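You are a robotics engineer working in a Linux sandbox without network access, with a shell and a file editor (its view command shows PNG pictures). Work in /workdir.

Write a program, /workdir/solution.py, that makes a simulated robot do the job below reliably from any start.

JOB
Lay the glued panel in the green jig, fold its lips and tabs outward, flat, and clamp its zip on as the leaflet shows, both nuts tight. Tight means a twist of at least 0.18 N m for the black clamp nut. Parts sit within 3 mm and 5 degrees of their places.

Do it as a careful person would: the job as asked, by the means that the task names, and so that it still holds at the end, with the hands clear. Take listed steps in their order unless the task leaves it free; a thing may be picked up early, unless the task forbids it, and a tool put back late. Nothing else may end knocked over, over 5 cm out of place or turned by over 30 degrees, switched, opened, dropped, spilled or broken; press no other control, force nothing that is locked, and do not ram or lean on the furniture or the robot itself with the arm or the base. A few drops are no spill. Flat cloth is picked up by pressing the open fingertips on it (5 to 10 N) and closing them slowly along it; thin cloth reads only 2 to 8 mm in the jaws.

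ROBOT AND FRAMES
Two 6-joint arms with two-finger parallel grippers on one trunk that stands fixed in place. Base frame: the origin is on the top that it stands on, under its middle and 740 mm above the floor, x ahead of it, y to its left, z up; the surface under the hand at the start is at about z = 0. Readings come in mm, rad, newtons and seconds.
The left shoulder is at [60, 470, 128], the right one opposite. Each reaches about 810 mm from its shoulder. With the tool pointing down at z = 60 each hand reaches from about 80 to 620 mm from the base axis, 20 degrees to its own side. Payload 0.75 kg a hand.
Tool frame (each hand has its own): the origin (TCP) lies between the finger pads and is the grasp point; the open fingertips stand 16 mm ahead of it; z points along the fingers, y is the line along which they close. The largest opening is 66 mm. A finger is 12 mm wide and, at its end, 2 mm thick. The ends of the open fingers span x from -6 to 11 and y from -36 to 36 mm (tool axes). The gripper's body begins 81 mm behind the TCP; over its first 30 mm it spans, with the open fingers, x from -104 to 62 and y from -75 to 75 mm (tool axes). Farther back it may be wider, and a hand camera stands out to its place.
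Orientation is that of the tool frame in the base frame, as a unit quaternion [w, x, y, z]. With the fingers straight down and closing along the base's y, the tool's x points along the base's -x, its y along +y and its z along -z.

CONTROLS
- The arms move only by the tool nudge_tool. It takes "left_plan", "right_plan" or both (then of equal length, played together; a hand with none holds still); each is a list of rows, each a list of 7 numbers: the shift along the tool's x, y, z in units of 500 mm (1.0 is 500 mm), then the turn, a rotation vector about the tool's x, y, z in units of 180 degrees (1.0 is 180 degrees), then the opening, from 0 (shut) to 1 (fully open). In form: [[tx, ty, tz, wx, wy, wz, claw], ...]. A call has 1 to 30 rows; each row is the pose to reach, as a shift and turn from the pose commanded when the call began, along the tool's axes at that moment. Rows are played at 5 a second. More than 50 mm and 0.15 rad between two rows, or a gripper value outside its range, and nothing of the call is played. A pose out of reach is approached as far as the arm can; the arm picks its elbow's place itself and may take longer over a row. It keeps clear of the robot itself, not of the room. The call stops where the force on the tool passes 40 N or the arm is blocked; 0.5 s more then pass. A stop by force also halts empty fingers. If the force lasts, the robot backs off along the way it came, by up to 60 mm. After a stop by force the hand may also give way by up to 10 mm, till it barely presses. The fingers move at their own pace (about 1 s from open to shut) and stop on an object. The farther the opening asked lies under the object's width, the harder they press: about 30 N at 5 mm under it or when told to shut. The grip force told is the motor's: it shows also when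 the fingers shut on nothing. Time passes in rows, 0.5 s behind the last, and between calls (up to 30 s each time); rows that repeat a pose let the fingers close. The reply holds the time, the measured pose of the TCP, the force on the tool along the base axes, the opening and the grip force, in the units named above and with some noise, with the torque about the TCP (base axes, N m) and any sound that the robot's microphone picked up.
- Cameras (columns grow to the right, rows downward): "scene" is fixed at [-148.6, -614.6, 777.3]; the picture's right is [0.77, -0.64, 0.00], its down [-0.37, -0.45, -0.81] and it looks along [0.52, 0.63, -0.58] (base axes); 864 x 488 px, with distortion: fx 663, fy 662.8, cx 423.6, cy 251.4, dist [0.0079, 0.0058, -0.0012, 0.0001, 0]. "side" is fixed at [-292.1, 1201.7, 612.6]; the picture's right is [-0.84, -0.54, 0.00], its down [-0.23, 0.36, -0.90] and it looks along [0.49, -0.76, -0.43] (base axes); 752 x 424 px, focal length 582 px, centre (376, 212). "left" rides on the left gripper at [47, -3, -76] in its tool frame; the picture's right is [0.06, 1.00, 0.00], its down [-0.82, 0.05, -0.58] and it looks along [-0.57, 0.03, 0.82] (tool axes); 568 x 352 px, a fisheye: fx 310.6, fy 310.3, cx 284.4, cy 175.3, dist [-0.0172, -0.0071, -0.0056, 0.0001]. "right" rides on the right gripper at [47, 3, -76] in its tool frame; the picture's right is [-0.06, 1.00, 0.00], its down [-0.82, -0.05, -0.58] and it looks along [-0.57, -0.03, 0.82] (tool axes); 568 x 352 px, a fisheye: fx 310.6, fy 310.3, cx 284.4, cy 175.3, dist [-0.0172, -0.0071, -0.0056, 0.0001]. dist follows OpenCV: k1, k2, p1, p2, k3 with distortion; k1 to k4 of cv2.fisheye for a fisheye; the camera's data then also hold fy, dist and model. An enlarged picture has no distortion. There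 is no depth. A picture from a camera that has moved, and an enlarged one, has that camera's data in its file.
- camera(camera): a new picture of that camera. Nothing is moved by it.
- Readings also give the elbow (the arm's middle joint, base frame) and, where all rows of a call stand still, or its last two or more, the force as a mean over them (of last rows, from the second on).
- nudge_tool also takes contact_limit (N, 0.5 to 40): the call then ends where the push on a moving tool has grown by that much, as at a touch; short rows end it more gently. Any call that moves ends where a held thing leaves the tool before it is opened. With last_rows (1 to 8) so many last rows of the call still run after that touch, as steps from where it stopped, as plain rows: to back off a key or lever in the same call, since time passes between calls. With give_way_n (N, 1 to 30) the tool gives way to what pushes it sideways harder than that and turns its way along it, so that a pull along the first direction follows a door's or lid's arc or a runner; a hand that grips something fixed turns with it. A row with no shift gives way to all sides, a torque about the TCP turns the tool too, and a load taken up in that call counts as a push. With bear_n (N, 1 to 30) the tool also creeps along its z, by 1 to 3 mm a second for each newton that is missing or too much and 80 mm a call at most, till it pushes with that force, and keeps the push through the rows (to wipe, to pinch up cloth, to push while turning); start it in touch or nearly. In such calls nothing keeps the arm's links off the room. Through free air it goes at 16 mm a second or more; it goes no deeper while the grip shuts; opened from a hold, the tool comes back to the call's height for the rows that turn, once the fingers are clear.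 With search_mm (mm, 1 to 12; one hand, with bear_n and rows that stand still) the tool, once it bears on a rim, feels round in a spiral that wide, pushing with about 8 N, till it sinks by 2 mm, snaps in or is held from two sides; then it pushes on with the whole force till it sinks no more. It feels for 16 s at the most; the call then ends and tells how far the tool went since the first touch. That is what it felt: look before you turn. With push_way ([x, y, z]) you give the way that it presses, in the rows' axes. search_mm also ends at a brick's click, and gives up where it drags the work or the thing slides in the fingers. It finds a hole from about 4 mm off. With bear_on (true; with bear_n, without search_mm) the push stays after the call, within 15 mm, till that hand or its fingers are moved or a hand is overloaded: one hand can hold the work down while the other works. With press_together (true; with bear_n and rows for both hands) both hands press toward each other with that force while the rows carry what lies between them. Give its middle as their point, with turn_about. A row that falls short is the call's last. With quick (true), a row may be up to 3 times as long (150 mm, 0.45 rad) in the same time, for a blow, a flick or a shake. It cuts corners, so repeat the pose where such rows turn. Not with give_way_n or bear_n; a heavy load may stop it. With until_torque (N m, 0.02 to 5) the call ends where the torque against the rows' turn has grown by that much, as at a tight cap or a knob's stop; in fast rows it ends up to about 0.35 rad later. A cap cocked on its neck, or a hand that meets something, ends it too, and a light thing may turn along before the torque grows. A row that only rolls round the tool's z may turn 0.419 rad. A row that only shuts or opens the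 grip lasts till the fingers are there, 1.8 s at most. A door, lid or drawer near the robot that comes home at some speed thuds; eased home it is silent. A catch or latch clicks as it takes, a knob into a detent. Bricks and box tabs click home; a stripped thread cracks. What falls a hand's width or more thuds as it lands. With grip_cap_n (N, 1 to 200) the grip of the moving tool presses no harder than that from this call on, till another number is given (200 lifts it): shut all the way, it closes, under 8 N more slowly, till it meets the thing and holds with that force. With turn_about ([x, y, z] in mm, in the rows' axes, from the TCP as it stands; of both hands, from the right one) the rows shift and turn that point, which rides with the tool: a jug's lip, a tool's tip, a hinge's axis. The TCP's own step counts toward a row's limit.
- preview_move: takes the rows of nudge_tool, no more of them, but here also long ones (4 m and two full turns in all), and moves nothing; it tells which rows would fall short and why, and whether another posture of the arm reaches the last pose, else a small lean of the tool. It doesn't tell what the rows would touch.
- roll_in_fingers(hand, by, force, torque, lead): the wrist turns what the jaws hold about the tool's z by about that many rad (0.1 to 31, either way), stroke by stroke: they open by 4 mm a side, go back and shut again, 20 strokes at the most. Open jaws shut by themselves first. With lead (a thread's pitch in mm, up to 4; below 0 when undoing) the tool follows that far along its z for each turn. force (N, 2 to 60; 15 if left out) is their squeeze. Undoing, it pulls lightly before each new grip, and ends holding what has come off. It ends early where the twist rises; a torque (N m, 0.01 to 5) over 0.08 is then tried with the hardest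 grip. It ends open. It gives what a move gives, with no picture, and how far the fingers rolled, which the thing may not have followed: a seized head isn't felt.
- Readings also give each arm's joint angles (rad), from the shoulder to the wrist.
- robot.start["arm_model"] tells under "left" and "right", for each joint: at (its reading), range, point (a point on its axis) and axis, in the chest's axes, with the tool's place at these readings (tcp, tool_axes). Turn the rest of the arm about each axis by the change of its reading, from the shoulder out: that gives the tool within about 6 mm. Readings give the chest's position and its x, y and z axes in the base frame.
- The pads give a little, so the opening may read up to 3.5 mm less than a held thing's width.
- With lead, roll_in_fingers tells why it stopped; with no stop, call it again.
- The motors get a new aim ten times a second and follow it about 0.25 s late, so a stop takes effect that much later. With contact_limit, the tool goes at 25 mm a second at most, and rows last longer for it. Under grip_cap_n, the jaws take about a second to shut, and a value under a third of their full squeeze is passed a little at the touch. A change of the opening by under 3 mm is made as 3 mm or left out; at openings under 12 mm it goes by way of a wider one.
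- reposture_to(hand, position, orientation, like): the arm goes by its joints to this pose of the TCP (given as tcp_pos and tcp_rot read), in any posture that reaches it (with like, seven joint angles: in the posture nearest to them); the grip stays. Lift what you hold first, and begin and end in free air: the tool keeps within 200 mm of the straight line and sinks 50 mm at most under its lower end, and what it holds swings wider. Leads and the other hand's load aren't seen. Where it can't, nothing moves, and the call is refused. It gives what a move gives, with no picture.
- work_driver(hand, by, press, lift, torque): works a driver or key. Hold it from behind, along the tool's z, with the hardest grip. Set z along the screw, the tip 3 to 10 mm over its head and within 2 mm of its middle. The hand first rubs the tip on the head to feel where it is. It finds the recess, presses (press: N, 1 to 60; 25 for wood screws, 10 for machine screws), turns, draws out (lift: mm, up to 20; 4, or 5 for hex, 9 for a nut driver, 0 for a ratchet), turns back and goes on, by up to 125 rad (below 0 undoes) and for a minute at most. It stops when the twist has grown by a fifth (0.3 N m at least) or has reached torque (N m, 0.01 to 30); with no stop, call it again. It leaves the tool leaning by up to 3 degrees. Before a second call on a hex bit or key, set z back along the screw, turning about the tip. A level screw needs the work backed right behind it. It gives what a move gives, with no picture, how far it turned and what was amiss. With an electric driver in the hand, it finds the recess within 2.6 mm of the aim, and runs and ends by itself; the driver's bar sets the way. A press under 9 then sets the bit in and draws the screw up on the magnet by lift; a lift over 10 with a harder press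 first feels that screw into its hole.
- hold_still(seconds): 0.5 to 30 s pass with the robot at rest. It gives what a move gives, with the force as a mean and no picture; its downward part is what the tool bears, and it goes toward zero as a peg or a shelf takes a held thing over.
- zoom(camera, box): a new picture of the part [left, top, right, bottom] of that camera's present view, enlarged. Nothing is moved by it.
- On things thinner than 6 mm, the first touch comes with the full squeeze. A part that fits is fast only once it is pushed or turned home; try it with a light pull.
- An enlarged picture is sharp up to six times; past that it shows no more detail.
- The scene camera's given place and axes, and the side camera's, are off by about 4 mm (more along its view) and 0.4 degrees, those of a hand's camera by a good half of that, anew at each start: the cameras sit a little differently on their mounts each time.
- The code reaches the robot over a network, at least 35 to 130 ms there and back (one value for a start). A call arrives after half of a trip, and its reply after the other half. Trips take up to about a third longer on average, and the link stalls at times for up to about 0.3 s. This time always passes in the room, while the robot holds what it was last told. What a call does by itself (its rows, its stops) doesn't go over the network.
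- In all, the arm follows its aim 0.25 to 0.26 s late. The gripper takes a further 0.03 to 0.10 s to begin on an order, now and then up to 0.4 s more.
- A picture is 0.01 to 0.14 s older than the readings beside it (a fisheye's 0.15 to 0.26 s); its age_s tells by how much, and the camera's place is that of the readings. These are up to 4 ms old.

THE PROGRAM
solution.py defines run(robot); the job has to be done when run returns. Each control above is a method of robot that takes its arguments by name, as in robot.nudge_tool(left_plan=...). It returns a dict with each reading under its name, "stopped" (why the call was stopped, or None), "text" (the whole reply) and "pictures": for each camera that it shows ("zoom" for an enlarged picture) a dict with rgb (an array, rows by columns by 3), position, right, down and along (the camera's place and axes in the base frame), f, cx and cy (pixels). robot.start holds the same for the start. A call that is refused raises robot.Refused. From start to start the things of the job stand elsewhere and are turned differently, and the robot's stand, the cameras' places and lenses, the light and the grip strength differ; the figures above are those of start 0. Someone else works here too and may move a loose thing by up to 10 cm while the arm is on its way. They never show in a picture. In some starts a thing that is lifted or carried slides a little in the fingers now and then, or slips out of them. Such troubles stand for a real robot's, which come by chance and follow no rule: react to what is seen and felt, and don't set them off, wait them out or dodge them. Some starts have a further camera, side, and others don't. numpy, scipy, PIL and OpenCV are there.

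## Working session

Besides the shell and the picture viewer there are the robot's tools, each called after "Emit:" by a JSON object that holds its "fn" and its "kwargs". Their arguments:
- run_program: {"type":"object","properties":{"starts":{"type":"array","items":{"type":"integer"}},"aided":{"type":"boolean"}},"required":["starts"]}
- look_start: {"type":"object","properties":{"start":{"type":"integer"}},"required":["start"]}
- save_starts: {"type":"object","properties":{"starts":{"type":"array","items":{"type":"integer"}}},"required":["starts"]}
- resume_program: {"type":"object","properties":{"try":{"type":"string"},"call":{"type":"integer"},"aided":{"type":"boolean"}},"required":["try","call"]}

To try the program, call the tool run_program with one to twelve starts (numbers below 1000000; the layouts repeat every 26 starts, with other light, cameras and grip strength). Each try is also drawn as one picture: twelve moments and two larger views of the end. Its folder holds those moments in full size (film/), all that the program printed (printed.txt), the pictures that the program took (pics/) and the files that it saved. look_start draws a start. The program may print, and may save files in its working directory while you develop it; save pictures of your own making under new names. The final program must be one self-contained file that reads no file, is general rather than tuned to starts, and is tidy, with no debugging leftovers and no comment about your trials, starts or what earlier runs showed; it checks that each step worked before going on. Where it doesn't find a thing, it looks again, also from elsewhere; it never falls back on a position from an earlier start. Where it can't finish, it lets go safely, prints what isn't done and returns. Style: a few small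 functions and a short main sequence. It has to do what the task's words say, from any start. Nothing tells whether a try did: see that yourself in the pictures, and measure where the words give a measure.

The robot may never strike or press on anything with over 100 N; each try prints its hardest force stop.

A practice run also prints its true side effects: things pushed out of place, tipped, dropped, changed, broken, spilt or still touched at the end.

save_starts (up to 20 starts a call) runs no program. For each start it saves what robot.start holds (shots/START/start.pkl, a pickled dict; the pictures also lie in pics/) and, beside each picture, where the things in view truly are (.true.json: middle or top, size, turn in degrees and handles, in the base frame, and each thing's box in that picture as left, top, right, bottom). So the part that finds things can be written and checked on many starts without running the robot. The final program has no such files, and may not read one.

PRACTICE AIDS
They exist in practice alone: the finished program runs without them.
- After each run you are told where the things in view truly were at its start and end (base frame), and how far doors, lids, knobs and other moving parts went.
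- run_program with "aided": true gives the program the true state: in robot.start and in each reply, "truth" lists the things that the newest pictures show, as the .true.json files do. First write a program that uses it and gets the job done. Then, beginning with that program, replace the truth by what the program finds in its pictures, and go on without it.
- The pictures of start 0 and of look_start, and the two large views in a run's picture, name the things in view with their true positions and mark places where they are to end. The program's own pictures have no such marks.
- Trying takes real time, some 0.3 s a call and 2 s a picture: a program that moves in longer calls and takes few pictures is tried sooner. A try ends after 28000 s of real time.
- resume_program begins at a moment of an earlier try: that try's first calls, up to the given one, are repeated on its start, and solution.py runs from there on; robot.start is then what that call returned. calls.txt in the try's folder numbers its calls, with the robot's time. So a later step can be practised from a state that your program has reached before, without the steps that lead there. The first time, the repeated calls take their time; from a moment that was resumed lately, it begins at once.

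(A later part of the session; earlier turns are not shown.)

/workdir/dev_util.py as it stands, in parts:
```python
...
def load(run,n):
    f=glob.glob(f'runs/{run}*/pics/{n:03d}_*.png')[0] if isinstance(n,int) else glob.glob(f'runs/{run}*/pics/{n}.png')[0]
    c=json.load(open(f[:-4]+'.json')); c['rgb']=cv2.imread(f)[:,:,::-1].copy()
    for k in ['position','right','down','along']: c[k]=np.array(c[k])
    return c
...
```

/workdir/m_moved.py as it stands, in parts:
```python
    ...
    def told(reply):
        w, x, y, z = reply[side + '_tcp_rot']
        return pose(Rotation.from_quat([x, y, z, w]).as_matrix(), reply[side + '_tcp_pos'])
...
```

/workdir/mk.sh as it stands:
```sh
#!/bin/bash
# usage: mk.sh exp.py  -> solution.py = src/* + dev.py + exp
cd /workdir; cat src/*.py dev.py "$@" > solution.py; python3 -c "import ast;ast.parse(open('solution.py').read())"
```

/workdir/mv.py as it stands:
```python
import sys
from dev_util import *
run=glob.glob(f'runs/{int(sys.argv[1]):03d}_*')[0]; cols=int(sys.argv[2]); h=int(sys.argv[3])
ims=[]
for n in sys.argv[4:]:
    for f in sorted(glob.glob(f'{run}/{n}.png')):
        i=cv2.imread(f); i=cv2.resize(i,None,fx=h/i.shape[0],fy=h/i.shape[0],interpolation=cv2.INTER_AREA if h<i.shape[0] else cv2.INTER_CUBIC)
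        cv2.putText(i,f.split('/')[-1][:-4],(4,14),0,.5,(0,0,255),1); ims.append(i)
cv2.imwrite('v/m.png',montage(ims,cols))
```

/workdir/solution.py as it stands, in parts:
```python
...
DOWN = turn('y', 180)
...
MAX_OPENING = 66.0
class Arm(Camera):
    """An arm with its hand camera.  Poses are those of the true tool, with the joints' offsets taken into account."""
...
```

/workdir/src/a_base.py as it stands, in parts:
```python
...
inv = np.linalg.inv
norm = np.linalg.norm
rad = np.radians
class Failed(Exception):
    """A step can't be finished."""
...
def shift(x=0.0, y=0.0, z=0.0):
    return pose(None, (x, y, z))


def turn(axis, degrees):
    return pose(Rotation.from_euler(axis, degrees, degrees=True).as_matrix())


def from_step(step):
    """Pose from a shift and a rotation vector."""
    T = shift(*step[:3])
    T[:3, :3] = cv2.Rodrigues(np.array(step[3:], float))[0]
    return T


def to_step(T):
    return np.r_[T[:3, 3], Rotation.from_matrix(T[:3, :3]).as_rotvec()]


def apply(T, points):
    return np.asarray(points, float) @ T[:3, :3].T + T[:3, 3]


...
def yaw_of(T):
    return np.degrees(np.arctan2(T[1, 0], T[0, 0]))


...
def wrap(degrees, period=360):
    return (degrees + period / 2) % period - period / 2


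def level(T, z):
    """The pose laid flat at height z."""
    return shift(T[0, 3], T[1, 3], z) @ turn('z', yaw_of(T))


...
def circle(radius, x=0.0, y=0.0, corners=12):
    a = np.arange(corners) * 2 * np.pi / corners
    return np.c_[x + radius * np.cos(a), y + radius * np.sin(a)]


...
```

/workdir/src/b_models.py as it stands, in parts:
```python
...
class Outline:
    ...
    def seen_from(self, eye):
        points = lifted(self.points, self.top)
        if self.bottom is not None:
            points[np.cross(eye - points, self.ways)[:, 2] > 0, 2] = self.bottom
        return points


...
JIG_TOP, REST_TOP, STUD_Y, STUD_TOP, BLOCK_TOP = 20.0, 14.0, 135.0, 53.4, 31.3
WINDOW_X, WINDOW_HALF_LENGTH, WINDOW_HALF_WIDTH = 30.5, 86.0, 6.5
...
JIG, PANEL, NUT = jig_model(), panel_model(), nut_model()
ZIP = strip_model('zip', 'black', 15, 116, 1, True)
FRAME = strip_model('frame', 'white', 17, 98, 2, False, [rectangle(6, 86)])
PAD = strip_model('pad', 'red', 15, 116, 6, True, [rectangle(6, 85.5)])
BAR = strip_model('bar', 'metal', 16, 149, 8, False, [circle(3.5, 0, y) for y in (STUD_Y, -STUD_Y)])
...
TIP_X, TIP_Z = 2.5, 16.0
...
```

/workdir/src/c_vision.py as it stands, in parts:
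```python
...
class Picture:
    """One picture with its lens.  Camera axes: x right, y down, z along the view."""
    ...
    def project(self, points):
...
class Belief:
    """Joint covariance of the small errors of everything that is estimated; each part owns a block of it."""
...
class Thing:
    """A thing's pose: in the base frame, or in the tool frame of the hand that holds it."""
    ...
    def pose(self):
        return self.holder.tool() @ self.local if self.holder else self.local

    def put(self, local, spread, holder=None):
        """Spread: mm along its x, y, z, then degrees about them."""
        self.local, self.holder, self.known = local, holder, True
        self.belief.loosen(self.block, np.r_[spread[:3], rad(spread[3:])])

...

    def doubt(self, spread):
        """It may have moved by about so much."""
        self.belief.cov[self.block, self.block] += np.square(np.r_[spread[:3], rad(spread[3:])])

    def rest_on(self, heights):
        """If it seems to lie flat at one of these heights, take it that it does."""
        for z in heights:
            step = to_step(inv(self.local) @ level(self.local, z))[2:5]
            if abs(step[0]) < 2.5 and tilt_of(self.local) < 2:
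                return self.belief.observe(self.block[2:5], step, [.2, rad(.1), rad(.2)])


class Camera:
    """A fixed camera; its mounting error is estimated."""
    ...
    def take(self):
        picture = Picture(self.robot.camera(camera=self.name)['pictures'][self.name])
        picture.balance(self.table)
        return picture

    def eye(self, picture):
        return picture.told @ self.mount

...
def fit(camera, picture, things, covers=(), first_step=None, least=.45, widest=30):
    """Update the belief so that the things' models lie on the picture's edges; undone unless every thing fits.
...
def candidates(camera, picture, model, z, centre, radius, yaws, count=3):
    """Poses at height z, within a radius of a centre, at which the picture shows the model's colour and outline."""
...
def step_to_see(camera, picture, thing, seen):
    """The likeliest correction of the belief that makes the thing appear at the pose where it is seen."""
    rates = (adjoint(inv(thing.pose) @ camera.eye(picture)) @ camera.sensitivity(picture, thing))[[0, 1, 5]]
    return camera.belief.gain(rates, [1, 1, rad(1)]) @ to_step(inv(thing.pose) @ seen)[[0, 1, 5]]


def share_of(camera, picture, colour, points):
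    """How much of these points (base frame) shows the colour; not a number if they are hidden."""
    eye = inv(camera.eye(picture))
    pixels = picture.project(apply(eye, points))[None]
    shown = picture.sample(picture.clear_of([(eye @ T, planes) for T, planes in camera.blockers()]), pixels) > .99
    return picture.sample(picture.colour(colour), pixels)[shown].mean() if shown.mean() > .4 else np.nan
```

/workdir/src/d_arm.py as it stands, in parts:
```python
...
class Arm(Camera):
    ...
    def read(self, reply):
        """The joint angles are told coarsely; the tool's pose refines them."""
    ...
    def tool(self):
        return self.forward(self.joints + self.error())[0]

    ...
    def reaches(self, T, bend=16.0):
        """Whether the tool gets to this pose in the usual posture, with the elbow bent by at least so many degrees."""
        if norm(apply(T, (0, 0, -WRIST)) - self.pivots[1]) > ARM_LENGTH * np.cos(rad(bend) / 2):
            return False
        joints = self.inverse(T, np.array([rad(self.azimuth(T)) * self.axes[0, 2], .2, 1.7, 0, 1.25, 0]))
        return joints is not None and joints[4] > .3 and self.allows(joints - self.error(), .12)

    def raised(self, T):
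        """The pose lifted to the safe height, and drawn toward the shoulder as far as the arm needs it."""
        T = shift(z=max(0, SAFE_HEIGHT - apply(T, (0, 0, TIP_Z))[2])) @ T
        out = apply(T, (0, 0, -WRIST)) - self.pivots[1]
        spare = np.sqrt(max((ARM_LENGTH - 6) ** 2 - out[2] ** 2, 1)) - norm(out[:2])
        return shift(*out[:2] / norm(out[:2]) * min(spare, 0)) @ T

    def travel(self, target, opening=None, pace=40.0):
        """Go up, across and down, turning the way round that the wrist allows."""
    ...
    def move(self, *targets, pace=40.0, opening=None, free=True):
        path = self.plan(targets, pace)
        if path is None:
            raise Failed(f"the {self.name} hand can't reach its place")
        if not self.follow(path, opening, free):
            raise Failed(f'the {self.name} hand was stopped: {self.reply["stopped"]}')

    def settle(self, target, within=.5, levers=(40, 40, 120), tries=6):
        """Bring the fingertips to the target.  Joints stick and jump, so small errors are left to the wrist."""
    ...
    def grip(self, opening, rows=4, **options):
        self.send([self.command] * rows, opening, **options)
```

```bash
cd /workdir && cat > src/e_find.py <<'EOF'


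# ---------------------------------------------------------------- finding things

TABLE_MIDDLE, TABLE_RADIUS = (330, 150), 480
SEEN_SPREAD = [15, 15, 6, 3, 2, 5]


class Bench:
    """The cameras, the arms and the things, with all that is believed about them."""

    def __init__(self, robot):
        self.robot, self.belief = robot, Belief()
        self.scene = Camera(robot, self.belief, 'scene')
        self.left, self.right = Arm(robot, self.belief, 'left'), Arm(robot, self.belief, 'right')
        self.jig, self.panel, self.zip, self.frame, self.pad, self.bar, *self.nuts = [
            Thing(self.belief, model) for model in (JIG, PANEL, ZIP, FRAME, PAD, BAR, NUT, NUT)]
        self.stack = []

    def park(self, arm):
        place = fingertips(shift(*arm.pivots[0][:2]), x=230, z=190)
        if norm(arm.tool()[:3, 3] - place[:3, 3]) > 40:
            arm.travel(place, MAX_OPENING)

    def use(self, arm):
        """The other arm gets out of the way."""
        self.park(self.left if arm is self.right else self.right)
        return arm

    def arm_for(self, point):
        return self.use(self.left if point[1] > -25 or norm((point - self.left.pivots[0])[:2]) < 560 else self.right)


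def fingertips(T, x=0.0, y=0.0, z=0.0, yaw=0.0, lean=0.0):
    """The tool's pose with its fingertips at a point of T.  At yaw 0 the camera looks toward x, and the wrist leans so."""
    return T @ shift(x, y, z) @ turn('z', yaw) @ turn('y', lean) @ DOWN @ shift(-TIP_X, 0, -TIP_Z)


def go_to_view(arm, T, height, yaws):
    """Look at the origin of T from above, leaning toward the shoulder where it is far."""
    way = np.degrees(np.arctan2(*(T[:3, 3] - arm.pivots[0])[1::-1]))
    for lean in range(0, 61, 10):
        for yaw in sorted(yaws, key=lambda yaw: abs(wrap(yaw_of(T) + yaw - way))):
            leaning = shift(*T[:3, 3]) @ turn('z', way) @ turn('y', -lean)
            view = fingertips(leaning, z=height, yaw=yaw_of(T) + yaw - way)
            if arm.reaches(view, 25):
                return arm.travel(view, MAX_OPENING)
    raise Failed('a thing lies too far away')


def lookouts(bench):
    """Cameras that show the table from one place after another."""
    for arm in (bench.right, bench.left):
        bench.park(arm)
    yield bench.scene
    for x, y in [(330, 130), (470, 360), (300, 470), (150, 290), (480, 540), (300, -130), (170, -90), (450, -170)]:
        arm = bench.arm_for(np.array([x, y, 0]))
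        go_to_view(arm, shift(x, y), 210, [0])
        yield arm


def sightings(camera, picture, thing, z, centre, radius):
    """Poses at which the thing's outline may be in the picture, the best first."""
    model = thing.model
    yaws = {JIG: range(-45, 46, 5), PANEL: range(-180, 180, 6), NUT: [0]}.get(model, range(-90, 90, 5))
    return candidates(camera, picture, model, z, centre, radius, yaws, 6 if model is NUT else 3)


def recognise(bench, camera, picture, thing, T):
    """Fit the thing to the picture, beginning at the pose T."""
    if thing.model is NUT and any(n.known and n is not thing and norm((n.pose - T)[:2, 3]) < 24 for n in bench.nuts):
        return False
    spread = {JIG: [15, 15, .1, .02, .02, 4], NUT: [15, 15, 5, .1, .1, .1]}.get(thing.model, SEEN_SPREAD)
    thing.put(T, spread)
    thing.known = fit(camera, picture, [thing], least=.7 if thing.model is NUT else .5, widest=22 if camera in (bench.left, bench.right) else 8)
    note('recognise', thing.name, camera.name, camera.report, thing.known, st(thing.local))  #DEV
    return thing.known


def slider_end(arm, picture, zip_):
    """1 or -1 for the end of the zip that has the slider, 0 if no teeth or no slider can be told."""
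    brass = [share_of(arm, picture, 'brass', apply(zip_.pose, [(x, s * y, 3) for x in (-4, 4) for y in range(66, 76)]))
             for s in (1, -1)]
    note('brass', brass)  #DEV
    return int(np.sign(brass[0] - brass[1])) if abs(brass[0] - brass[1]) > .15 else 0


def examine(bench, thing):
    """Measure the pose of a thing from close above the place where it is thought to be."""
    for _ in range(3):
        expected = level(thing.pose, thing.pose[2, 3])
        arm = bench.arm_for(expected[:3, 3])
        if thing.model is NUT:
            go_to_view(arm, expected, 110, range(0, 360, 30))
        else:
            go_to_view(arm, expected, 140, [0, 180])
        picture = arm.take()
        fit(arm, picture, [bench.jig], bench.stack + [thing], widest=11)
        note('jig', arm.report)  #DEV
        found = any(recognise(bench, arm, picture, thing, T)
                    for T in sightings(arm, picture, thing, expected[2, 3], expected[:2, 3], 120))
        show(arm, picture, [bench.jig, thing], 'examine_' + thing.name)  #DEV
        if not found:
            break
        moved = to_step(inv(expected) @ thing.pose)
        if norm(moved[:2]) < 25 and abs(wrap(np.degrees(moved[5]), 180)) < 25:
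            thing.rest_on([0, REST_TOP])
            if thing.model is not ZIP:
                return True
            end = slider_end(arm, picture, thing)
            if end < 0:
                thing.reverse()
            if end:
                return True
    thing.known = False
    return False


def locate(bench, thing):
    """Find a thing: where it was, else wherever a camera shows its like."""
    if thing.known and examine(bench, thing):
        return
    for camera in lookouts(bench):
        picture = camera.take()
        seen = sightings(camera, picture, thing, 0 if thing.model is NUT else REST_TOP, TABLE_MIDDLE, TABLE_RADIUS)
        for T in [thing.pose for T in seen if recognise(bench, camera, picture, thing, T)]:
            thing.put(T, SEEN_SPREAD)
            if examine(bench, thing):
                return
    raise Failed(f'the {thing.name} was not found')


def calibrate(bench, arm, views):
    """Learn the arm's offsets from pictures of the jig."""
    jig, good = bench.jig, 0
    bench.use(arm)
    for x, y, height, yaw in views:
        go_to_view(arm, jig.pose @ shift(x, y), height, [yaw, yaw + 180])
        picture = arm.take()
        seen = candidates(arm, picture, JIG, 0, jig.pose[:2, 3], 40, yaw_of(jig.pose) + np.arange(-8, 9, 1.5), 1)
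        steps = [step_to_see(arm, picture, jig, T) for T in seen if not good] + [None]
        good += any(fit(arm, picture, [jig], bench.stack, step) for step in steps)
        note('calibrate', arm.name, arm.report, good, st(jig.local), np.degrees(arm.offsets), st(arm.mount))  #DEV
        show(arm, picture, [jig], 'calibrate')  #DEV
    if good < 2:
        raise Failed(f"the {arm.name} hand's camera doesn't make out the jig")


def survey(bench):
    """Find the jig and calibrate the left arm on it."""
    for camera in lookouts(bench):
        picture = camera.take()
        if any(recognise(bench, camera, picture, bench.jig, T)
               for T in sightings(camera, picture, bench.jig, 0, TABLE_MIDDLE, TABLE_RADIUS)):
            return calibrate(bench, bench.left, [(-110, 0, 210, 0), (-70, -10, 130, 45), (-80, 0, 110, -30),
                                                 (-60, 70, 150, -90), (-20, -90, 90, -90)])
    raise Failed('the jig was not found')
EOF
cat > src/f_job.py <<'EOF'


# ---------------------------------------------------------------- laying the parts in the jig

PANEL_TOP = JIG_TOP + 1.2
SLIDE = [.3, 2, 1, 1.5, .7, .5]                       # how far a thing may slide in the fingers


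class Handling:
    """How a part is taken and where it goes.  Heights are those of its underside, in the jig's frame."""

    def __init__(self, width, force, tips, seat, hover, floor, x=0.0, seat_x=0.0, spare=14.0):
        self.width, self.force, self.spare = width, force, spare       # between the fingers; room when they are open
        self.x, self.tips = x, tips                                    # where the fingertips go, in the part's frame
        self.seat, self.hover = shift(seat_x, 0, seat), hover          # its place; the height that clears the guides
        self.floor = floor                                             # what the fingertips meet at its place


HANDLING = {
    PANEL: Handling(33.4, 6, -3.5, JIG_TOP, 33, JIG_TOP, x=52.5, seat_x=-WINDOW_X, spare=7.6),
    ZIP: Handling(30, 8, -3.5, 22.5, 34, PANEL_TOP),
    FRAME: Handling(34, 8, -3.5, 23.6, 31, PANEL_TOP),
    PAD: Handling(30, 12, -.5, 25.6, 34, 25.6),
    BAR: Handling(32, 30, -1, 31.6, STUD_TOP + 2.5, 25.6),
}


def seats(bench, thing):
    seat = bench.jig.pose @ HANDLING[thing.model].seat
    return [seat] if thing.model in (PANEL, ZIP) else [seat, seat @ turn('z', 180)]


def seated(bench, thing):
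    for seat in seats(bench, thing):
        miss = to_step(inv(seat) @ thing.pose)
        note('seated?', thing.name, st(inv(seat) @ thing.pose))  #DEV
        if norm(miss[:2]) < 2 and miss[2] < 2.5 and np.degrees(max(abs(miss[3]), abs(miss[5]))) < 1.5:
            return True
    return False


def choose_grasp(bench, thing):
    """An arm and a grasp (the tool's pose in the thing's frame) that reach both the thing and its seat."""
    how = HANDLING[thing.model]
    offsets = [0] if thing.model is BAR else [0, 15, -15, 30, -30, 45, -45]
    options = [(abs(y) / 30 + (abs(lean) / 10) ** 1.3 + .3 * (yaw * y < 0) + .1 * (yaw > 0), y, yaw, lean)
               for y in offsets for yaw in (-90, 90) for lean in range(-40, 41, 5)]
    for bend in (30, 16):
        for _, y, yaw, lean in sorted(options):
            grasp = fingertips(np.eye(4), how.x, y, how.tips + 4 * abs(np.sin(rad(lean))), yaw, lean)
            for arm in (bench.left, bench.right):
                for seat in seats(bench, thing):
                    poses = [shift(z=25) @ thing.pose, shift(z=how.hover + 10 - seat[2, 3]) @ seat]
                    if all(arm.reaches(T @ grasp, bend) for T in poses):
                        note('grasp', thing.name, arm.name, y, yaw, lean, bend)  #DEV
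                        return bench.use(arm), grasp, inv(bench.jig.pose) @ seat
    raise Failed(f'no arm reaches both the {thing.name} and the jig')


def pick(arm, thing, grasp, how):
    def above(height):
        return shift(z=height) @ thing.pose @ grasp

    arm.travel(above(32), how.width + how.spare)
    thing.doubt([1, 1, .1, .05, .05, .3])
    picture = arm.take()
    seen = fit(arm, picture, [thing], widest=22)
    note('pregrasp', arm.report, st(thing.local))  #DEV
    show(arm, picture, [thing], 'pregrasp_' + thing.name)  #DEV
    if not seen:
        raise Failed(f'the {thing.name} is no longer where it was')
    arm.move(above(14), pace=10)
    arm.settle(above(14), within=.8)
    arm.move(above(0), pace=4)
    note('down', st(inv(above(0)) @ arm.tool()), arm.force)  #DEV
    arm.grip(0, 8, grip_cap_n=how.force)
    note('grip', arm.width, arm.reply[arm.name + '_grip_force'], truth(arm, thing))  #DEV
    if abs(arm.width - how.width + 1) > 3.5:
        raise Failed(f'the fingers missed the {thing.name}')
    miss = to_step(inv(thing.pose @ grasp) @ arm.tool())
    thing.put(inv(grasp @ from_step(miss * (1, 0, 1, 0, 1, 0))), [.8, 1, 1, .5, .7, .5], arm)
    arm.move(shift(z=20) @ arm.tool(), pace=5)
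    note('lifted', arm.width, truth(arm, thing))  #DEV


def look_in_hand(bench, arm, thing):
    """Measure the held thing and the jig under it."""
    thing.doubt(SLIDE)
    picture = arm.take()
    fit(arm, picture, [bench.jig], bench.stack + [thing], widest=8)
    note('jig', arm.report)  #DEV
    seen = fit(arm, picture, [thing], widest=22)
    note('in hand', arm.report, st(thing.local), 'in jig', st(inv(bench.jig.pose) @ thing.pose), truth(arm, thing))  #DEV
    show(arm, picture, [bench.jig, thing], 'inhand_' + thing.name)  #DEV
    if not seen:
        raise Failed(f'the {thing.name} has slipped')


def place(bench, arm, thing, seat, how):
    def at(z):
        return bench.jig.pose @ shift(z=z - seat[2, 3]) @ seat @ inv(thing.local)

    arm.travel(at(how.hover + 10), pace=25)
    look_in_hand(bench, arm, thing)
    arm.move(at(how.hover), pace=5)
    for _ in range(3):
        arm.settle(at(how.hover))
        aim = at(how.hover)
        look_in_hand(bench, arm, thing)
        if norm((aim - at(how.hover))[:2, 3]) < .7:
            break
    tips = apply(inv(thing.local), [(TIP_X + x, 0, TIP_Z) for x in (-4, 4)])[:, 2].min()
    arm.move(at(max(seat[2, 3], how.floor - tips)), pace=3)
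    note('lowered', st(inv(bench.jig.pose) @ thing.pose), arm.force, truth(arm, thing))  #DEV
    arm.grip(how.width + 6, 5)
    note('released', truth(arm, thing))  #DEV
    thing.put(bench.jig.pose @ seat, SEEN_SPREAD)
    arm.move(shift(z=25) @ arm.tool(), pace=8)


def lay(bench, thing):
    """Bring a part to its seat in the jig, and see that it lies there."""
    how = HANDLING[thing.model]
    for _ in range(6):
        locate(bench, thing)
        if seated(bench, thing):
            bench.stack.append(thing)
            return
        arm, grasp, seat = choose_grasp(bench, thing)
        try:
            pick(arm, thing, grasp, how)
            place(bench, arm, thing, seat, how)
        except Failed as trouble:
            print('Trying again:', trouble)
            note('trouble', trouble, arm.width, truth(arm, thing))  #DEV
            let_go(arm, thing, how)
    raise Failed(f"the {thing.name} can't be brought to its place")


def let_go(arm, thing, how):
    if thing.holder:
        thing.put(level(thing.pose, REST_TOP), SEEN_SPREAD)
    arm.grip(how.width + 6, 5)
    arm.move(arm.raised(arm.tool()), pace=10)


# ---------------------------------------------------------------- folding

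def fold_lips(arm, window):
    """Shut fingers go into the window and open, sweeping both lips outward; then they press them down."""
    arm.travel(fingertips(window, z=14, yaw=-90), 0)
    arm.settle(fingertips(window, z=14, yaw=-90), within=.8)
    arm.move(fingertips(window, z=3.5, yaw=-90), pace=3)
    arm.grip(18)
    arm.move(fingertips(window, z=-1, yaw=-90), pace=2)
    note('lips', arm.force, lips(arm.robot))  #DEV
    arm.move(fingertips(window, z=14, yaw=-90), pace=5)


def fold_tab(arm, window, side):
    """Shut fingers sweep the tab outward from within the window, and press it down."""
    def at(y, z):
        return fingertips(window, 0, side * y, z, -90)

    arm.move(at(72, 14), pace=25, opening=0)
    arm.move(at(72, 3.5), pace=3)
    arm.move(at(88, 3.5), pace=3)
    arm.move(at(88, -1), pace=2)
    note('tab', arm.force, lips(arm.robot))  #DEV
    arm.move(at(88, 14), pace=5)


def fold(bench):
    arm = bench.use(bench.left)
    window = level(bench.panel.pose @ shift(WINDOW_X), JIG_TOP)
    fold_lips(arm, window)
    for side in (1, -1):
        fold_tab(arm, window, side)
EOF
python3 - <<'EOF'
p='/workdir/src/c_vision.py'; s=open(p).read()
s=s.replace("""    def doubt(self, spread):""","""    def reverse(self):
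        \"\"\"It lies the other way round.\"\"\"
        self.local, signs = self.local @ turn('z', 180), np.ones(len(self.belief.cov))
        signs[self.block] = (-1, -1, 1, -1, -1, 1)
        self.belief.cov = self.belief.cov * np.outer(signs, signs)

    def doubt(self, spread):""")
open(p,'w').write(s)
EOF
cat > dev.py <<'EOF'


# ---- dev helpers (not in final)
import pickle, json, time, glob
np.set_printoptions(precision=2, suppress=True, linewidth=200)
LOG=open('log.txt','a'); ROBOT=None
def note(*a):
    print(f'[{ROBOT.n}]',*a,file=LOG); LOG.flush()
log=note
def overlay(camera,picture,things,name,sc=2):
    im=cv2.resize(np.clip(picture.rgb[:,:,::-1],0,255).astype(np.uint8),None,fx=sc,fy=sc,interpolation=cv2.INTER_CUBIC)
    for t in things:
        T=inv(camera.eye(picture))@t.pose
        for o in t.model.outlines:
            P=apply(T,o.seen_from(inv(T)[:3,3]))
            for u,v in (picture.project(P[P[:,2]>5])+.5)*sc-.5:
                if abs(u)<5000 and abs(v)<5000: cv2.circle(im,(int(u*16),int(v*16)),16,(255,0,255),-1,cv2.LINE_AA,4)
    if name: cv2.imwrite(name,im)
    return im
def show(camera,picture,things,name): overlay(camera,picture,things,f'{ROBOT.n:03d}_{name}.jpg')
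def tpose(t): return shift(t['centre'][0],t['centre'][1],t['foot_top_z'][0])@turn('z',t['yaw']+90)
def st(T):
    s=to_step(T); return np.r_[s[:3],np.degrees(s[3:])]
TN=dict(panel='glued purse panel',zip='black zip',frame='white stiffener frame',pad='red press pad',bar='press bar',nut='black clamp nut')
def truth(arm,thing):
    ts=[t for t in ROBOT.last.get('truth',[]) if t['name']==TN[thing.name]]
    if not ts: return ''
    t=min(ts,key=lambda t:norm(np.array(t['centre'])-thing.pose[:3,3])); return f"TRUE {t['centre']} y{t['yaw']} t{t.get('tilt')} {t.get('foot_top_z')}"
class Rec:
    """robot proxy: counts calls, keeps the replies"""
    def __init__(s,robot): s.r=robot; s.last=s.first=s.start=robot.start; s.Refused=robot.Refused; s.n=0; s.calls=[]; s.truth={t["name"]:t for t in robot.start.get("truth",[])}
    def __getattr__(s,k):
        f=getattr(s.r,k)
        def g(**kw):
            r=f(**kw); s.n+=1; s.calls.append((k,kw,r)); s.last=r
            for t in r.get('truth',[]): s.truth[t['name']]=t
            return r
        return g
    def dump(s): pickle.dump(dict(start=s.start,calls=s.calls),open('rec.pkl','wb'))
def run(robot):
    global ROBOT
    ROBOT=robot=Rec(robot)
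    try: main(robot)
    finally: robot.dump()
def parts(b): return [b.belief]+b.belief.parts
def save(b,tag=''):
    S=[]
    for o in parts(b):
        S.append({k:v for k,v in o.__dict__.items() if isinstance(v,(np.ndarray,float,int,bool,np.floating,np.bool_))})
        S[-1]['_holder']=getattr(getattr(o,'holder',None),'name',None)
    pickle.dump(dict(S=S,start=ROBOT.first,n=ROBOT.n,truth=ROBOT.truth,stack=[parts(b).index(t) for t in b.stack],extra={k:v for k,v in b.__dict__.items() if k=='rests'}),open(f'ck_{ROBOT.n}.pkl','wb')); note('checkpoint',tag)
def resume(robot,run,call):
    D=pickle.load(open(f'/workdir/runs/{run}/ck_{call}.pkl','rb')); now=robot.start; robot.start=robot.first=D['start']; robot.n=D['n']; robot.truth=D['truth']
    b=Bench(robot)
    for o,S in zip(parts(b),D['S']):
        h=S.pop('_holder'); o.__dict__.update(S)
        if isinstance(o,Thing): o.holder=getattr(b,h) if h else None
    b.stack=[parts(b)[k] for k in D['stack']]; b.__dict__.update(D['extra'])
    if 'left_tcp_rot' in now: b.left.read(now); b.right.read(now)
    return b
def snap(robot,cam,name,box=None):
    r=robot.zoom(camera=cam,box=box)['pictures']['zoom'] if box else robot.camera(camera=cam)['pictures'][cam]
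    cv2.imwrite(f'{robot.n:03d}_{name}.jpg',np.asarray(r['rgb'])[:,:,::-1])
def zoom_on(robot,cam,P,half,name):
    pic=Picture(robot.start['pictures'][cam]); T=inv(pic.told); u,v=pic.project(apply(T,np.array(P,float))); r=half*pic.lens['f']/apply(T,np.array(P,float))[2]
    W,H=pic.size; snap(robot,cam,name,[int(max(u-r,0)),int(max(v-r*.6,0)),int(min(u+r,W)),int(min(v+r*.6,H))])
def lips(robot): return [t['now'] for k,t in sorted(robot.truth.items()) if 'now' in t]
EOF
cat > e3.py <<'EOF'
def main(robot):
    b=Bench(robot); survey(b); save(b,'survey')
    lay(b,b.panel); save(b,'panel')
    fold(b); save(b,'fold')
    calibrate(b,b.right,[(-60,-100,200,90),(-40,-120,120,45),(-20,-110,100,135),(0,-90,90,-70)]); save(b,'right')
    for t in (b.zip,b.frame,b.pad,b.bar):
        lay(b,t); save(b,t.name)
EOF
sed -i "s/f'{run}\/{n}.png'/f'{run}\/{n}.jpg'/; s/run=glob.glob(f'runs\/{int(sys.argv\[1\]):03d}_\*')\[0\]/run=glob.glob(f'runs\/{sys.argv[1]}*')[0]/" mv.py; cat mv.py; ./mk.sh e3.py
```

```text
import sys
from dev_util import *
run=glob.glob(f'runs/{sys.argv[1]}*')[0]; cols=int(sys.argv[2]); h=int(sys.argv[3])
ims=[]
for n in sys.argv[4:]:
    for f in sorted(glob.glob(f'{run}/{n}.jpg')):
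        i=cv2.imread(f); i=cv2.resize(i,None,fx=h/i.shape[0],fy=h/i.shape[0],interpolation=cv2.INTER_AREA if h<i.shape[0] else cv2.INTER_CUBIC)
        cv2.putText(i,f.split('/')[-1][:-4],(4,14),0,.5,(0,0,255),1); ims.append(i)
cv2.imwrite('v/m.png',montage(ims,cols))
```

Emit:
{"fn": "run_program", "kwargs": {"starts": [0], "aided": true}}

```text
start 0: the program crashed; ended at 282 s after 159 calls; force stops 0; side effects: none; picture: runs/027_start0/film.png
truly, at the start (base frame, mm): glued purse panel middle [341.0, 488.0, 15.0], turned -89.0 degrees; black zip middle [383.0, -82.0, 17.0], turned -19.0 degrees; white stiffener frame middle [362.0, -144.0, 15.0], turned -19.0 degrees; red press pad middle [438.0, 169.0, 17.0], turned -92.0 degrees; press bar middle [502.0, 168.0, 18.0], turned -92.0 degrees; black clamp nut middle [187.0, 311.0, 8.0], turned 86.0 degrees; black clamp nut middle [575.0, 447.0, 8.0], turned 150.0 degrees; letter r type middle [388.0, -461.0, 20.0], turned 90.0 degrees; letter m type middle [442.0, -483.0, 20.0], turned -90.0 degrees; letter e type middle [388.0, -417.0, 20.0], turned -90.0 degrees; letter t type middle [442.0, -439.0, 20.0], turned -90.0 degrees; type board middle [415.0, -505.0, 5.0], turned -90.0 degrees; leaflet middle [609.0, -505.0, 133.0], turned -90.0 degrees; slotted plate middle [370.0, -315.0, 17.0], turned 0.0 degrees; plate rest middle [370.0, -315.0, 7.0], turned -90.0 degrees; lower window lip middle [365.0, 489.0, 19.0], turned to 68.0 degrees (shut 0.0, open 110.0)
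truly, at the end (base frame, mm): glued purse panel middle [306.0, 164.0, 21.0], turned -90.0 degrees; black zip middle [383.0, -82.0, 17.0], turned -19.0 degrees; white stiffener frame middle [362.0, -144.0, 15.0], turned -19.0 degrees; red press pad middle [438.0, 169.0, 17.0], turned -92.0 degrees; press bar middle [502.0, 168.0, 18.0], turned -92.0 degrees; black clamp nut middle [187.0, 311.0, 8.0], turned 86.0 degrees; black clamp nut middle [575.0, 447.0, 8.0], turned 150.0 degrees; zip rest middle [373.0, -113.0, 7.0], turned -109.0 degrees; panel rest middle [341.0, 488.0, 7.0], turned -89.0 degrees; slotted plate middle [370.0, -315.0, 17.0], turned 0.0 degrees; plate rest middle [370.0, -315.0, 7.0], turned -90.0 degrees; upper window lip middle [344.0, 164.0, 22.0], turned to 0.3 degrees (shut 0.0, open 110.0); first end tab middle [336.0, 252.0, 22.0], turned to -0.0 degrees (shut 0.0, open 110.0); lower window lip middle [328.0, 164.0, 22.0], turned to -0.0 degrees (shut 0.0, open 110.0); bar rest middle [470.0, 168.0, 7.0], turned -92.0 degrees; leaflet middle [634.0, 165.0, 133.0], turned -90.0 degrees
truly, parts that move: lower window lip turns from 0 (shut) to 110 (open) degrees: 68 at the start, -0 to 68 on the way, -0 at the end; upper window lip turns from 0 (shut) to 110 (open) degrees: 68 at the start, 0.3 to 68 on the way, 0.3 at the end; second end tab turns from 0 (shut) to 110 (open) degrees: 68 at the start, -0 to 68 on the way, -0 at the end; first end tab turns from 0 (shut) to 110 (open) degrees: 68 at the start, -0 to 68 on the way, -0 at the end
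Traceback (most recent call last):
  File "solution.py", line 1075, in run
    try: main(robot)
         ~~~~^^^^^^^
  File "solution.py", line 1106, in main
    lay(b,t); save(b,t.name)
    ~~~^^^^^
  File "solution.py", line 979, in lay
    locate(bench, thing)
    ~~~~~~^^^^^^^^^^^^^^
  File "solution.py", line 827, in locate
    raise Failed(f'the {thing.name} was not found')
<run_path>.Failed: the zip was not found
```

```bash
cd /workdir && cut -c1-230 runs/027*/log.txt | head -70; ls runs/027*/*.jpg | xargs -n1 basename | tr '\n' ' '
```

```text
[3] recognise jig scene [0.6, '301/379 e111/162'] True [344.16 166.03  -0.     0.    -0.    -0.43]
[5] calibrate left [1.2, '208/215 e72/75'] 1 [343.43 164.81  -0.     0.    -0.    -0.45] [-1.2   0.11  0.19  0.31  0.04  1.71] [ 0.13  0.05  0.15  0.01  0.01 -0.02]
[7] calibrate left [6.5, '141/153 e42/52'] 2 [340.4  167.55  -0.     0.    -0.    -0.29] [-1.28  0.24 -0.04  0.79  0.29  1.81] [ 3.01 -1.23 -0.5  -0.31  0.08 -0.01]
[9] calibrate left [3.0, '152/207 e44/85'] 3 [342.2  166.7   -0.    -0.     0.    -0.38] [-1.51  0.3   0.03  0.83 -0.02  1.53] [ 3.59 -0.85 -0.86 -0.37  0.09 -0.01]
[11] calibrate left [1.3, '184/223 e65/93'] 4 [339.14 164.76  -0.    -0.     0.    -0.26] [-0.97  0.34 -0.01  0.89 -0.05  2.17] [ 3.61 -1.02 -1.06 -0.38  0.12 -0.  ]
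[13] calibrate left [1.0, '68/95 e16/40'] 5 [336.85 164.62  -0.    -0.     0.    -0.16] [-0.66  0.15  0.18  0.89 -0.02  2.58] [ 3.51 -1.19 -0.95 -0.39  0.1  -0.02]
[13] checkpoint survey
[15] recognise panel scene [0.1, '140/176 e42/70'] True [342.43 486.59  14.9    0.2   -0.1    0.68]
[15] recognise panel scene [2.3, '141/176 e42/70'] True [341.51 483.66  16.54   0.06   0.04   0.56]
[15] recognise panel scene [0.4, '71/176 e26/70'] False [297.48 487.49  14.02   0.    -0.   180.  ]
[17] jig [9.7, '95/107 e28/40']
[17] recognise panel left [0.1, '81/81 e46/46'] True [338.77 487.78  14.54   0.26  -0.21   0.81]
[17] seated? panel [ 35.81 322.92  -5.92   0.01  -0.03   0.77]
[17] grasp panel left 0 -90 0 30
[19] pregrasp [1.4, '63/65 e14/14'] [338.   488.45  14.03   0.03   0.     0.72]
[23] down [-1.01 -0.18 -0.63 -0.12 -0.23 -0.06] [-2.7  0.3 -0.6]
[24] grip 33.2 6.8 TRUE [341.0, 488.0, 15.0] y-89.0 t0 [14.0, 16.0]
[25] lifted 33.2 TRUE [342.0, 488.0, 43.0] y-89.0 t3 [38.0, 47.0]
[27] jig [0.9, '20/34 e5/16']
[27] in hand [0.8, '31/42 e4/13'] [  2.81 -52.32  12.86 126.65 127.22   0.46] in jig [-27.4    1.19  44.09  -0.11  -0.48  -0.23] TRUE [308.0, 166.0, 51.0] y-90.0 t4 [44.0, 58.0]
[30] jig [0.9, '48/75 e15/37']
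[30] in hand [0.0, '34/42 e6/13'] [  2.89 -52.31  12.84 126.67 127.22   0.63] in jig [-30.28   0.2   32.55  -0.08  -0.09   0.05] TRUE [305.0, 165.0, 39.0] y-90.0 t4 [32.0, 47.0]
[31] lowered [-30.25  -0.03  23.27  -0.13  -0.09   0.09] [ 0.5 -0.3 -1. ] TRUE [305.0, 165.0, 30.0] y-90.0 t4 [22.0, 37.0]
[32] released TRUE [305.0, 165.0, 21.0] y-90.0 t0 [20.0, 21.0]
[35] jig [0.3, '84/131 e31/73']
[35] recognise panel left [0.0, '80/80 e45/45'] True [302.47 165.15  20.38  -0.34  -0.09   0.27]
[35] seated? panel [-0.11  0.27  0.38 -0.34 -0.1   0.27]
[35] checkpoint panel
[43] lips [-1.1  1.9  3.5] [68.0, -0.0, 68.0, 0.3]
[48] tab [-0.2 -1.6  5. ] [-0.0, -0.0, 68.0, 0.3]
[53] tab [-3.6  5.7  0. ] [-0.0, -0.0, -0.0, 0.3]
[54] checkpoint fold
[57] calibrate right [1.7, '209/250 e70/103'] 1 [332.97 164.69  -0.01  -0.01   0.01  -0.01] [-0.18  0.6   0.04  0.25  0.61  2.69] [-0.03  0.62  0.28  0.03 -0.01  0.03]
[59] calibrate right [2.1, '66/93 e14/40'] 2 [333.25 165.03  -0.01  -0.01   0.01   0.03] [-0.42  0.55  0.08  0.24  0.72  2.45] [ 1.05  1.55  1.4  -0.1   0.03  0.04]
[61] calibrate right [1.3, '81/102 e14/34'] 3 [333.08 164.89  -0.01  -0.01   0.01   0.  ] [-0.25  0.58 -0.1   0.12  0.98  2.63] [ 0.01  1.32  1.88 -0.17  0.11  0.1 ]
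[63] calibrate right [0.5, '116/169 e48/88'] 4 [333.13 164.92  -0.01  -0.01   0.01   0.01] [-0.28  0.6  -0.16  0.15  1.03  2.59] [ 0.    1.34  1.84 -0.18  0.12  0.11]
[63] checkpoint right
[65] recognise zip scene [0.9, '123/140 e24/24'] True [381.8  -80.73  12.83  -1.38   1.34  70.81]
[65] recognise zip scene [1.2, '97/140 e2/24'] False [357.5  -75.08  14.03  -0.01  -0.    69.99]
[65] recognise zip scene [1.0, '89/140 e0/24'] False [407.52 -92.48  14.07  -0.    -0.    70.  ]
[67] jig [1.1, '136/171 e39/65']
[67] recognise zip right [0.2, '139/140 e24/24'] True [380.71 -81.7   12.57  -0.48   0.7   71.1 ]
[67] brass [np.float32(0.037306804), np.float32(0.0)]
[69] jig [0.5, '129/166 e35/64']
[69] recognise zip right [0.3, '140/140 e24/24'] True [380.74 -82.24  13.57  -0.59   0.95  71.14]
[69] brass [np.float32(0.031543672), np.float32(0.0)]
[71] jig [0.3, '128/169 e36/64']
[71] recognise zip right [0.3, '139/140 e24/24'] True [380.63 -82.3   13.67  -0.68   0.86  71.11]
[71] brass [np.float32(0.034872804), np.float32(0.0)]
[74] recognise zip left [0.1, '53/61 e0/0'] True [379.74 -80.76  13.8    0.1   -0.05  71.15]
[74] recognise zip left [0.1, '56/62 e0/0'] True [352.03 -71.35  13.77   0.04  -0.12  71.2 ]
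[74] recognise zip left [0.1, '52/61 e0/0'] True [324.43 -61.62  14.14   0.13   0.08  71.05]
[77] jig [0.5, '120/158 e38/65']
[77] recognise zip right [0.3, '140/140 e24/24'] True [380.45 -82.29  13.66  -0.65   0.81  71.09]
[77] brass [np.float32(0.035162717), np.float32(0.0)]
[79] jig [0.1, '122/162 e37/66']
[79] recognise zip right [0.3, '140/140 e24/24'] True [380.13 -82.41  13.85  -0.88   0.77  71.01]
[79] brass [np.float32(0.021989776), np.float32(0.0)]
[81] jig [0.6, '119/160 e37/65']
[81] recognise zip right [0.3, '140/140 e24/24'] True [380.59 -82.41  13.66  -0.65   0.96  71.12]
[81] brass [np.float32(0.014733085), np.float32(0.0)]
[83] jig [0.5, '137/193 e47/90']
[83] recognise zip right [0.2, '139/140 e24/24'] True [380.48 -82.22  13.36  -0.72   0.58  71.01]
[85] jig [0.5, '133/169 e37/64']
[85] recognise zip right [0.3, '139/140 e24/24'] True [380.39 -82.31  13.29  -0.68   0.89  71.08]
[85] brass [np.float32(0.03848522), np.float32(0.0)]
[87] jig [0.3, '126/163 e36/62']
[87] recognise zip right [0.3, '139/140 e24/24'] True [380.34 -82.39  13.66  -0.77   0.74  71.04]
[87] brass [np.float32(0.03458563), np.float32(0.0)]
[89] jig [0.5, '147/201 e59/102']
005_calibrate.jpg 007_calibrate.jpg 009_calibrate.jpg 011_calibrate.jpg 013_calibrate.jpg 017_examine_panel.jpg 019_pregrasp_panel.jpg 027_inhand_panel.jpg 030_inhand_panel.jpg 035_examine_panel.jpg 057_calibrate.jpg 059_calibrate.jpg 061_calibrate.jpg 063_calibrate.jpg 067_examine_zip.jpg 069_examine_zip.jpg 071_examine_zip.jpg 077_examine_zip.jpg 079_examine_zip.jpg 081_examine_zip.jpg 083_examine_zip.jpg 085_examine_zip.jpg 087_examine_zip.jpg 089_examine_zip.jpg 091_examine_zip.jpg 093_examine_zip.jpg 098_examine_zip.jpg 100_examine_zip.jpg 102_examine_zip.jpg 104_examine_zip.jpg 115_examine_zip.jpg 117_examine_zip.jpg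 119_examine_zip.jpg 121_examine_zip.jpg 123_examine_zip.jpg 125_examine_zip.jpg 127_examine_zip.jpg 129_examine_zip.jpg 131_examine_zip.jpg 135_examine_zip.jpg 137_examine_zip.jpg 139_examine_zip.jpg 141_examine_zip.jpg 143_examine_zip.jpg 145_examine_zip.jpg 147_examine_zip.jpg 149_examine_zip.jpg 151_examine_zip.jpg 155_examine_zip.jpg 157_examine_zip.jpg 159_examine_zip.jpg 
```

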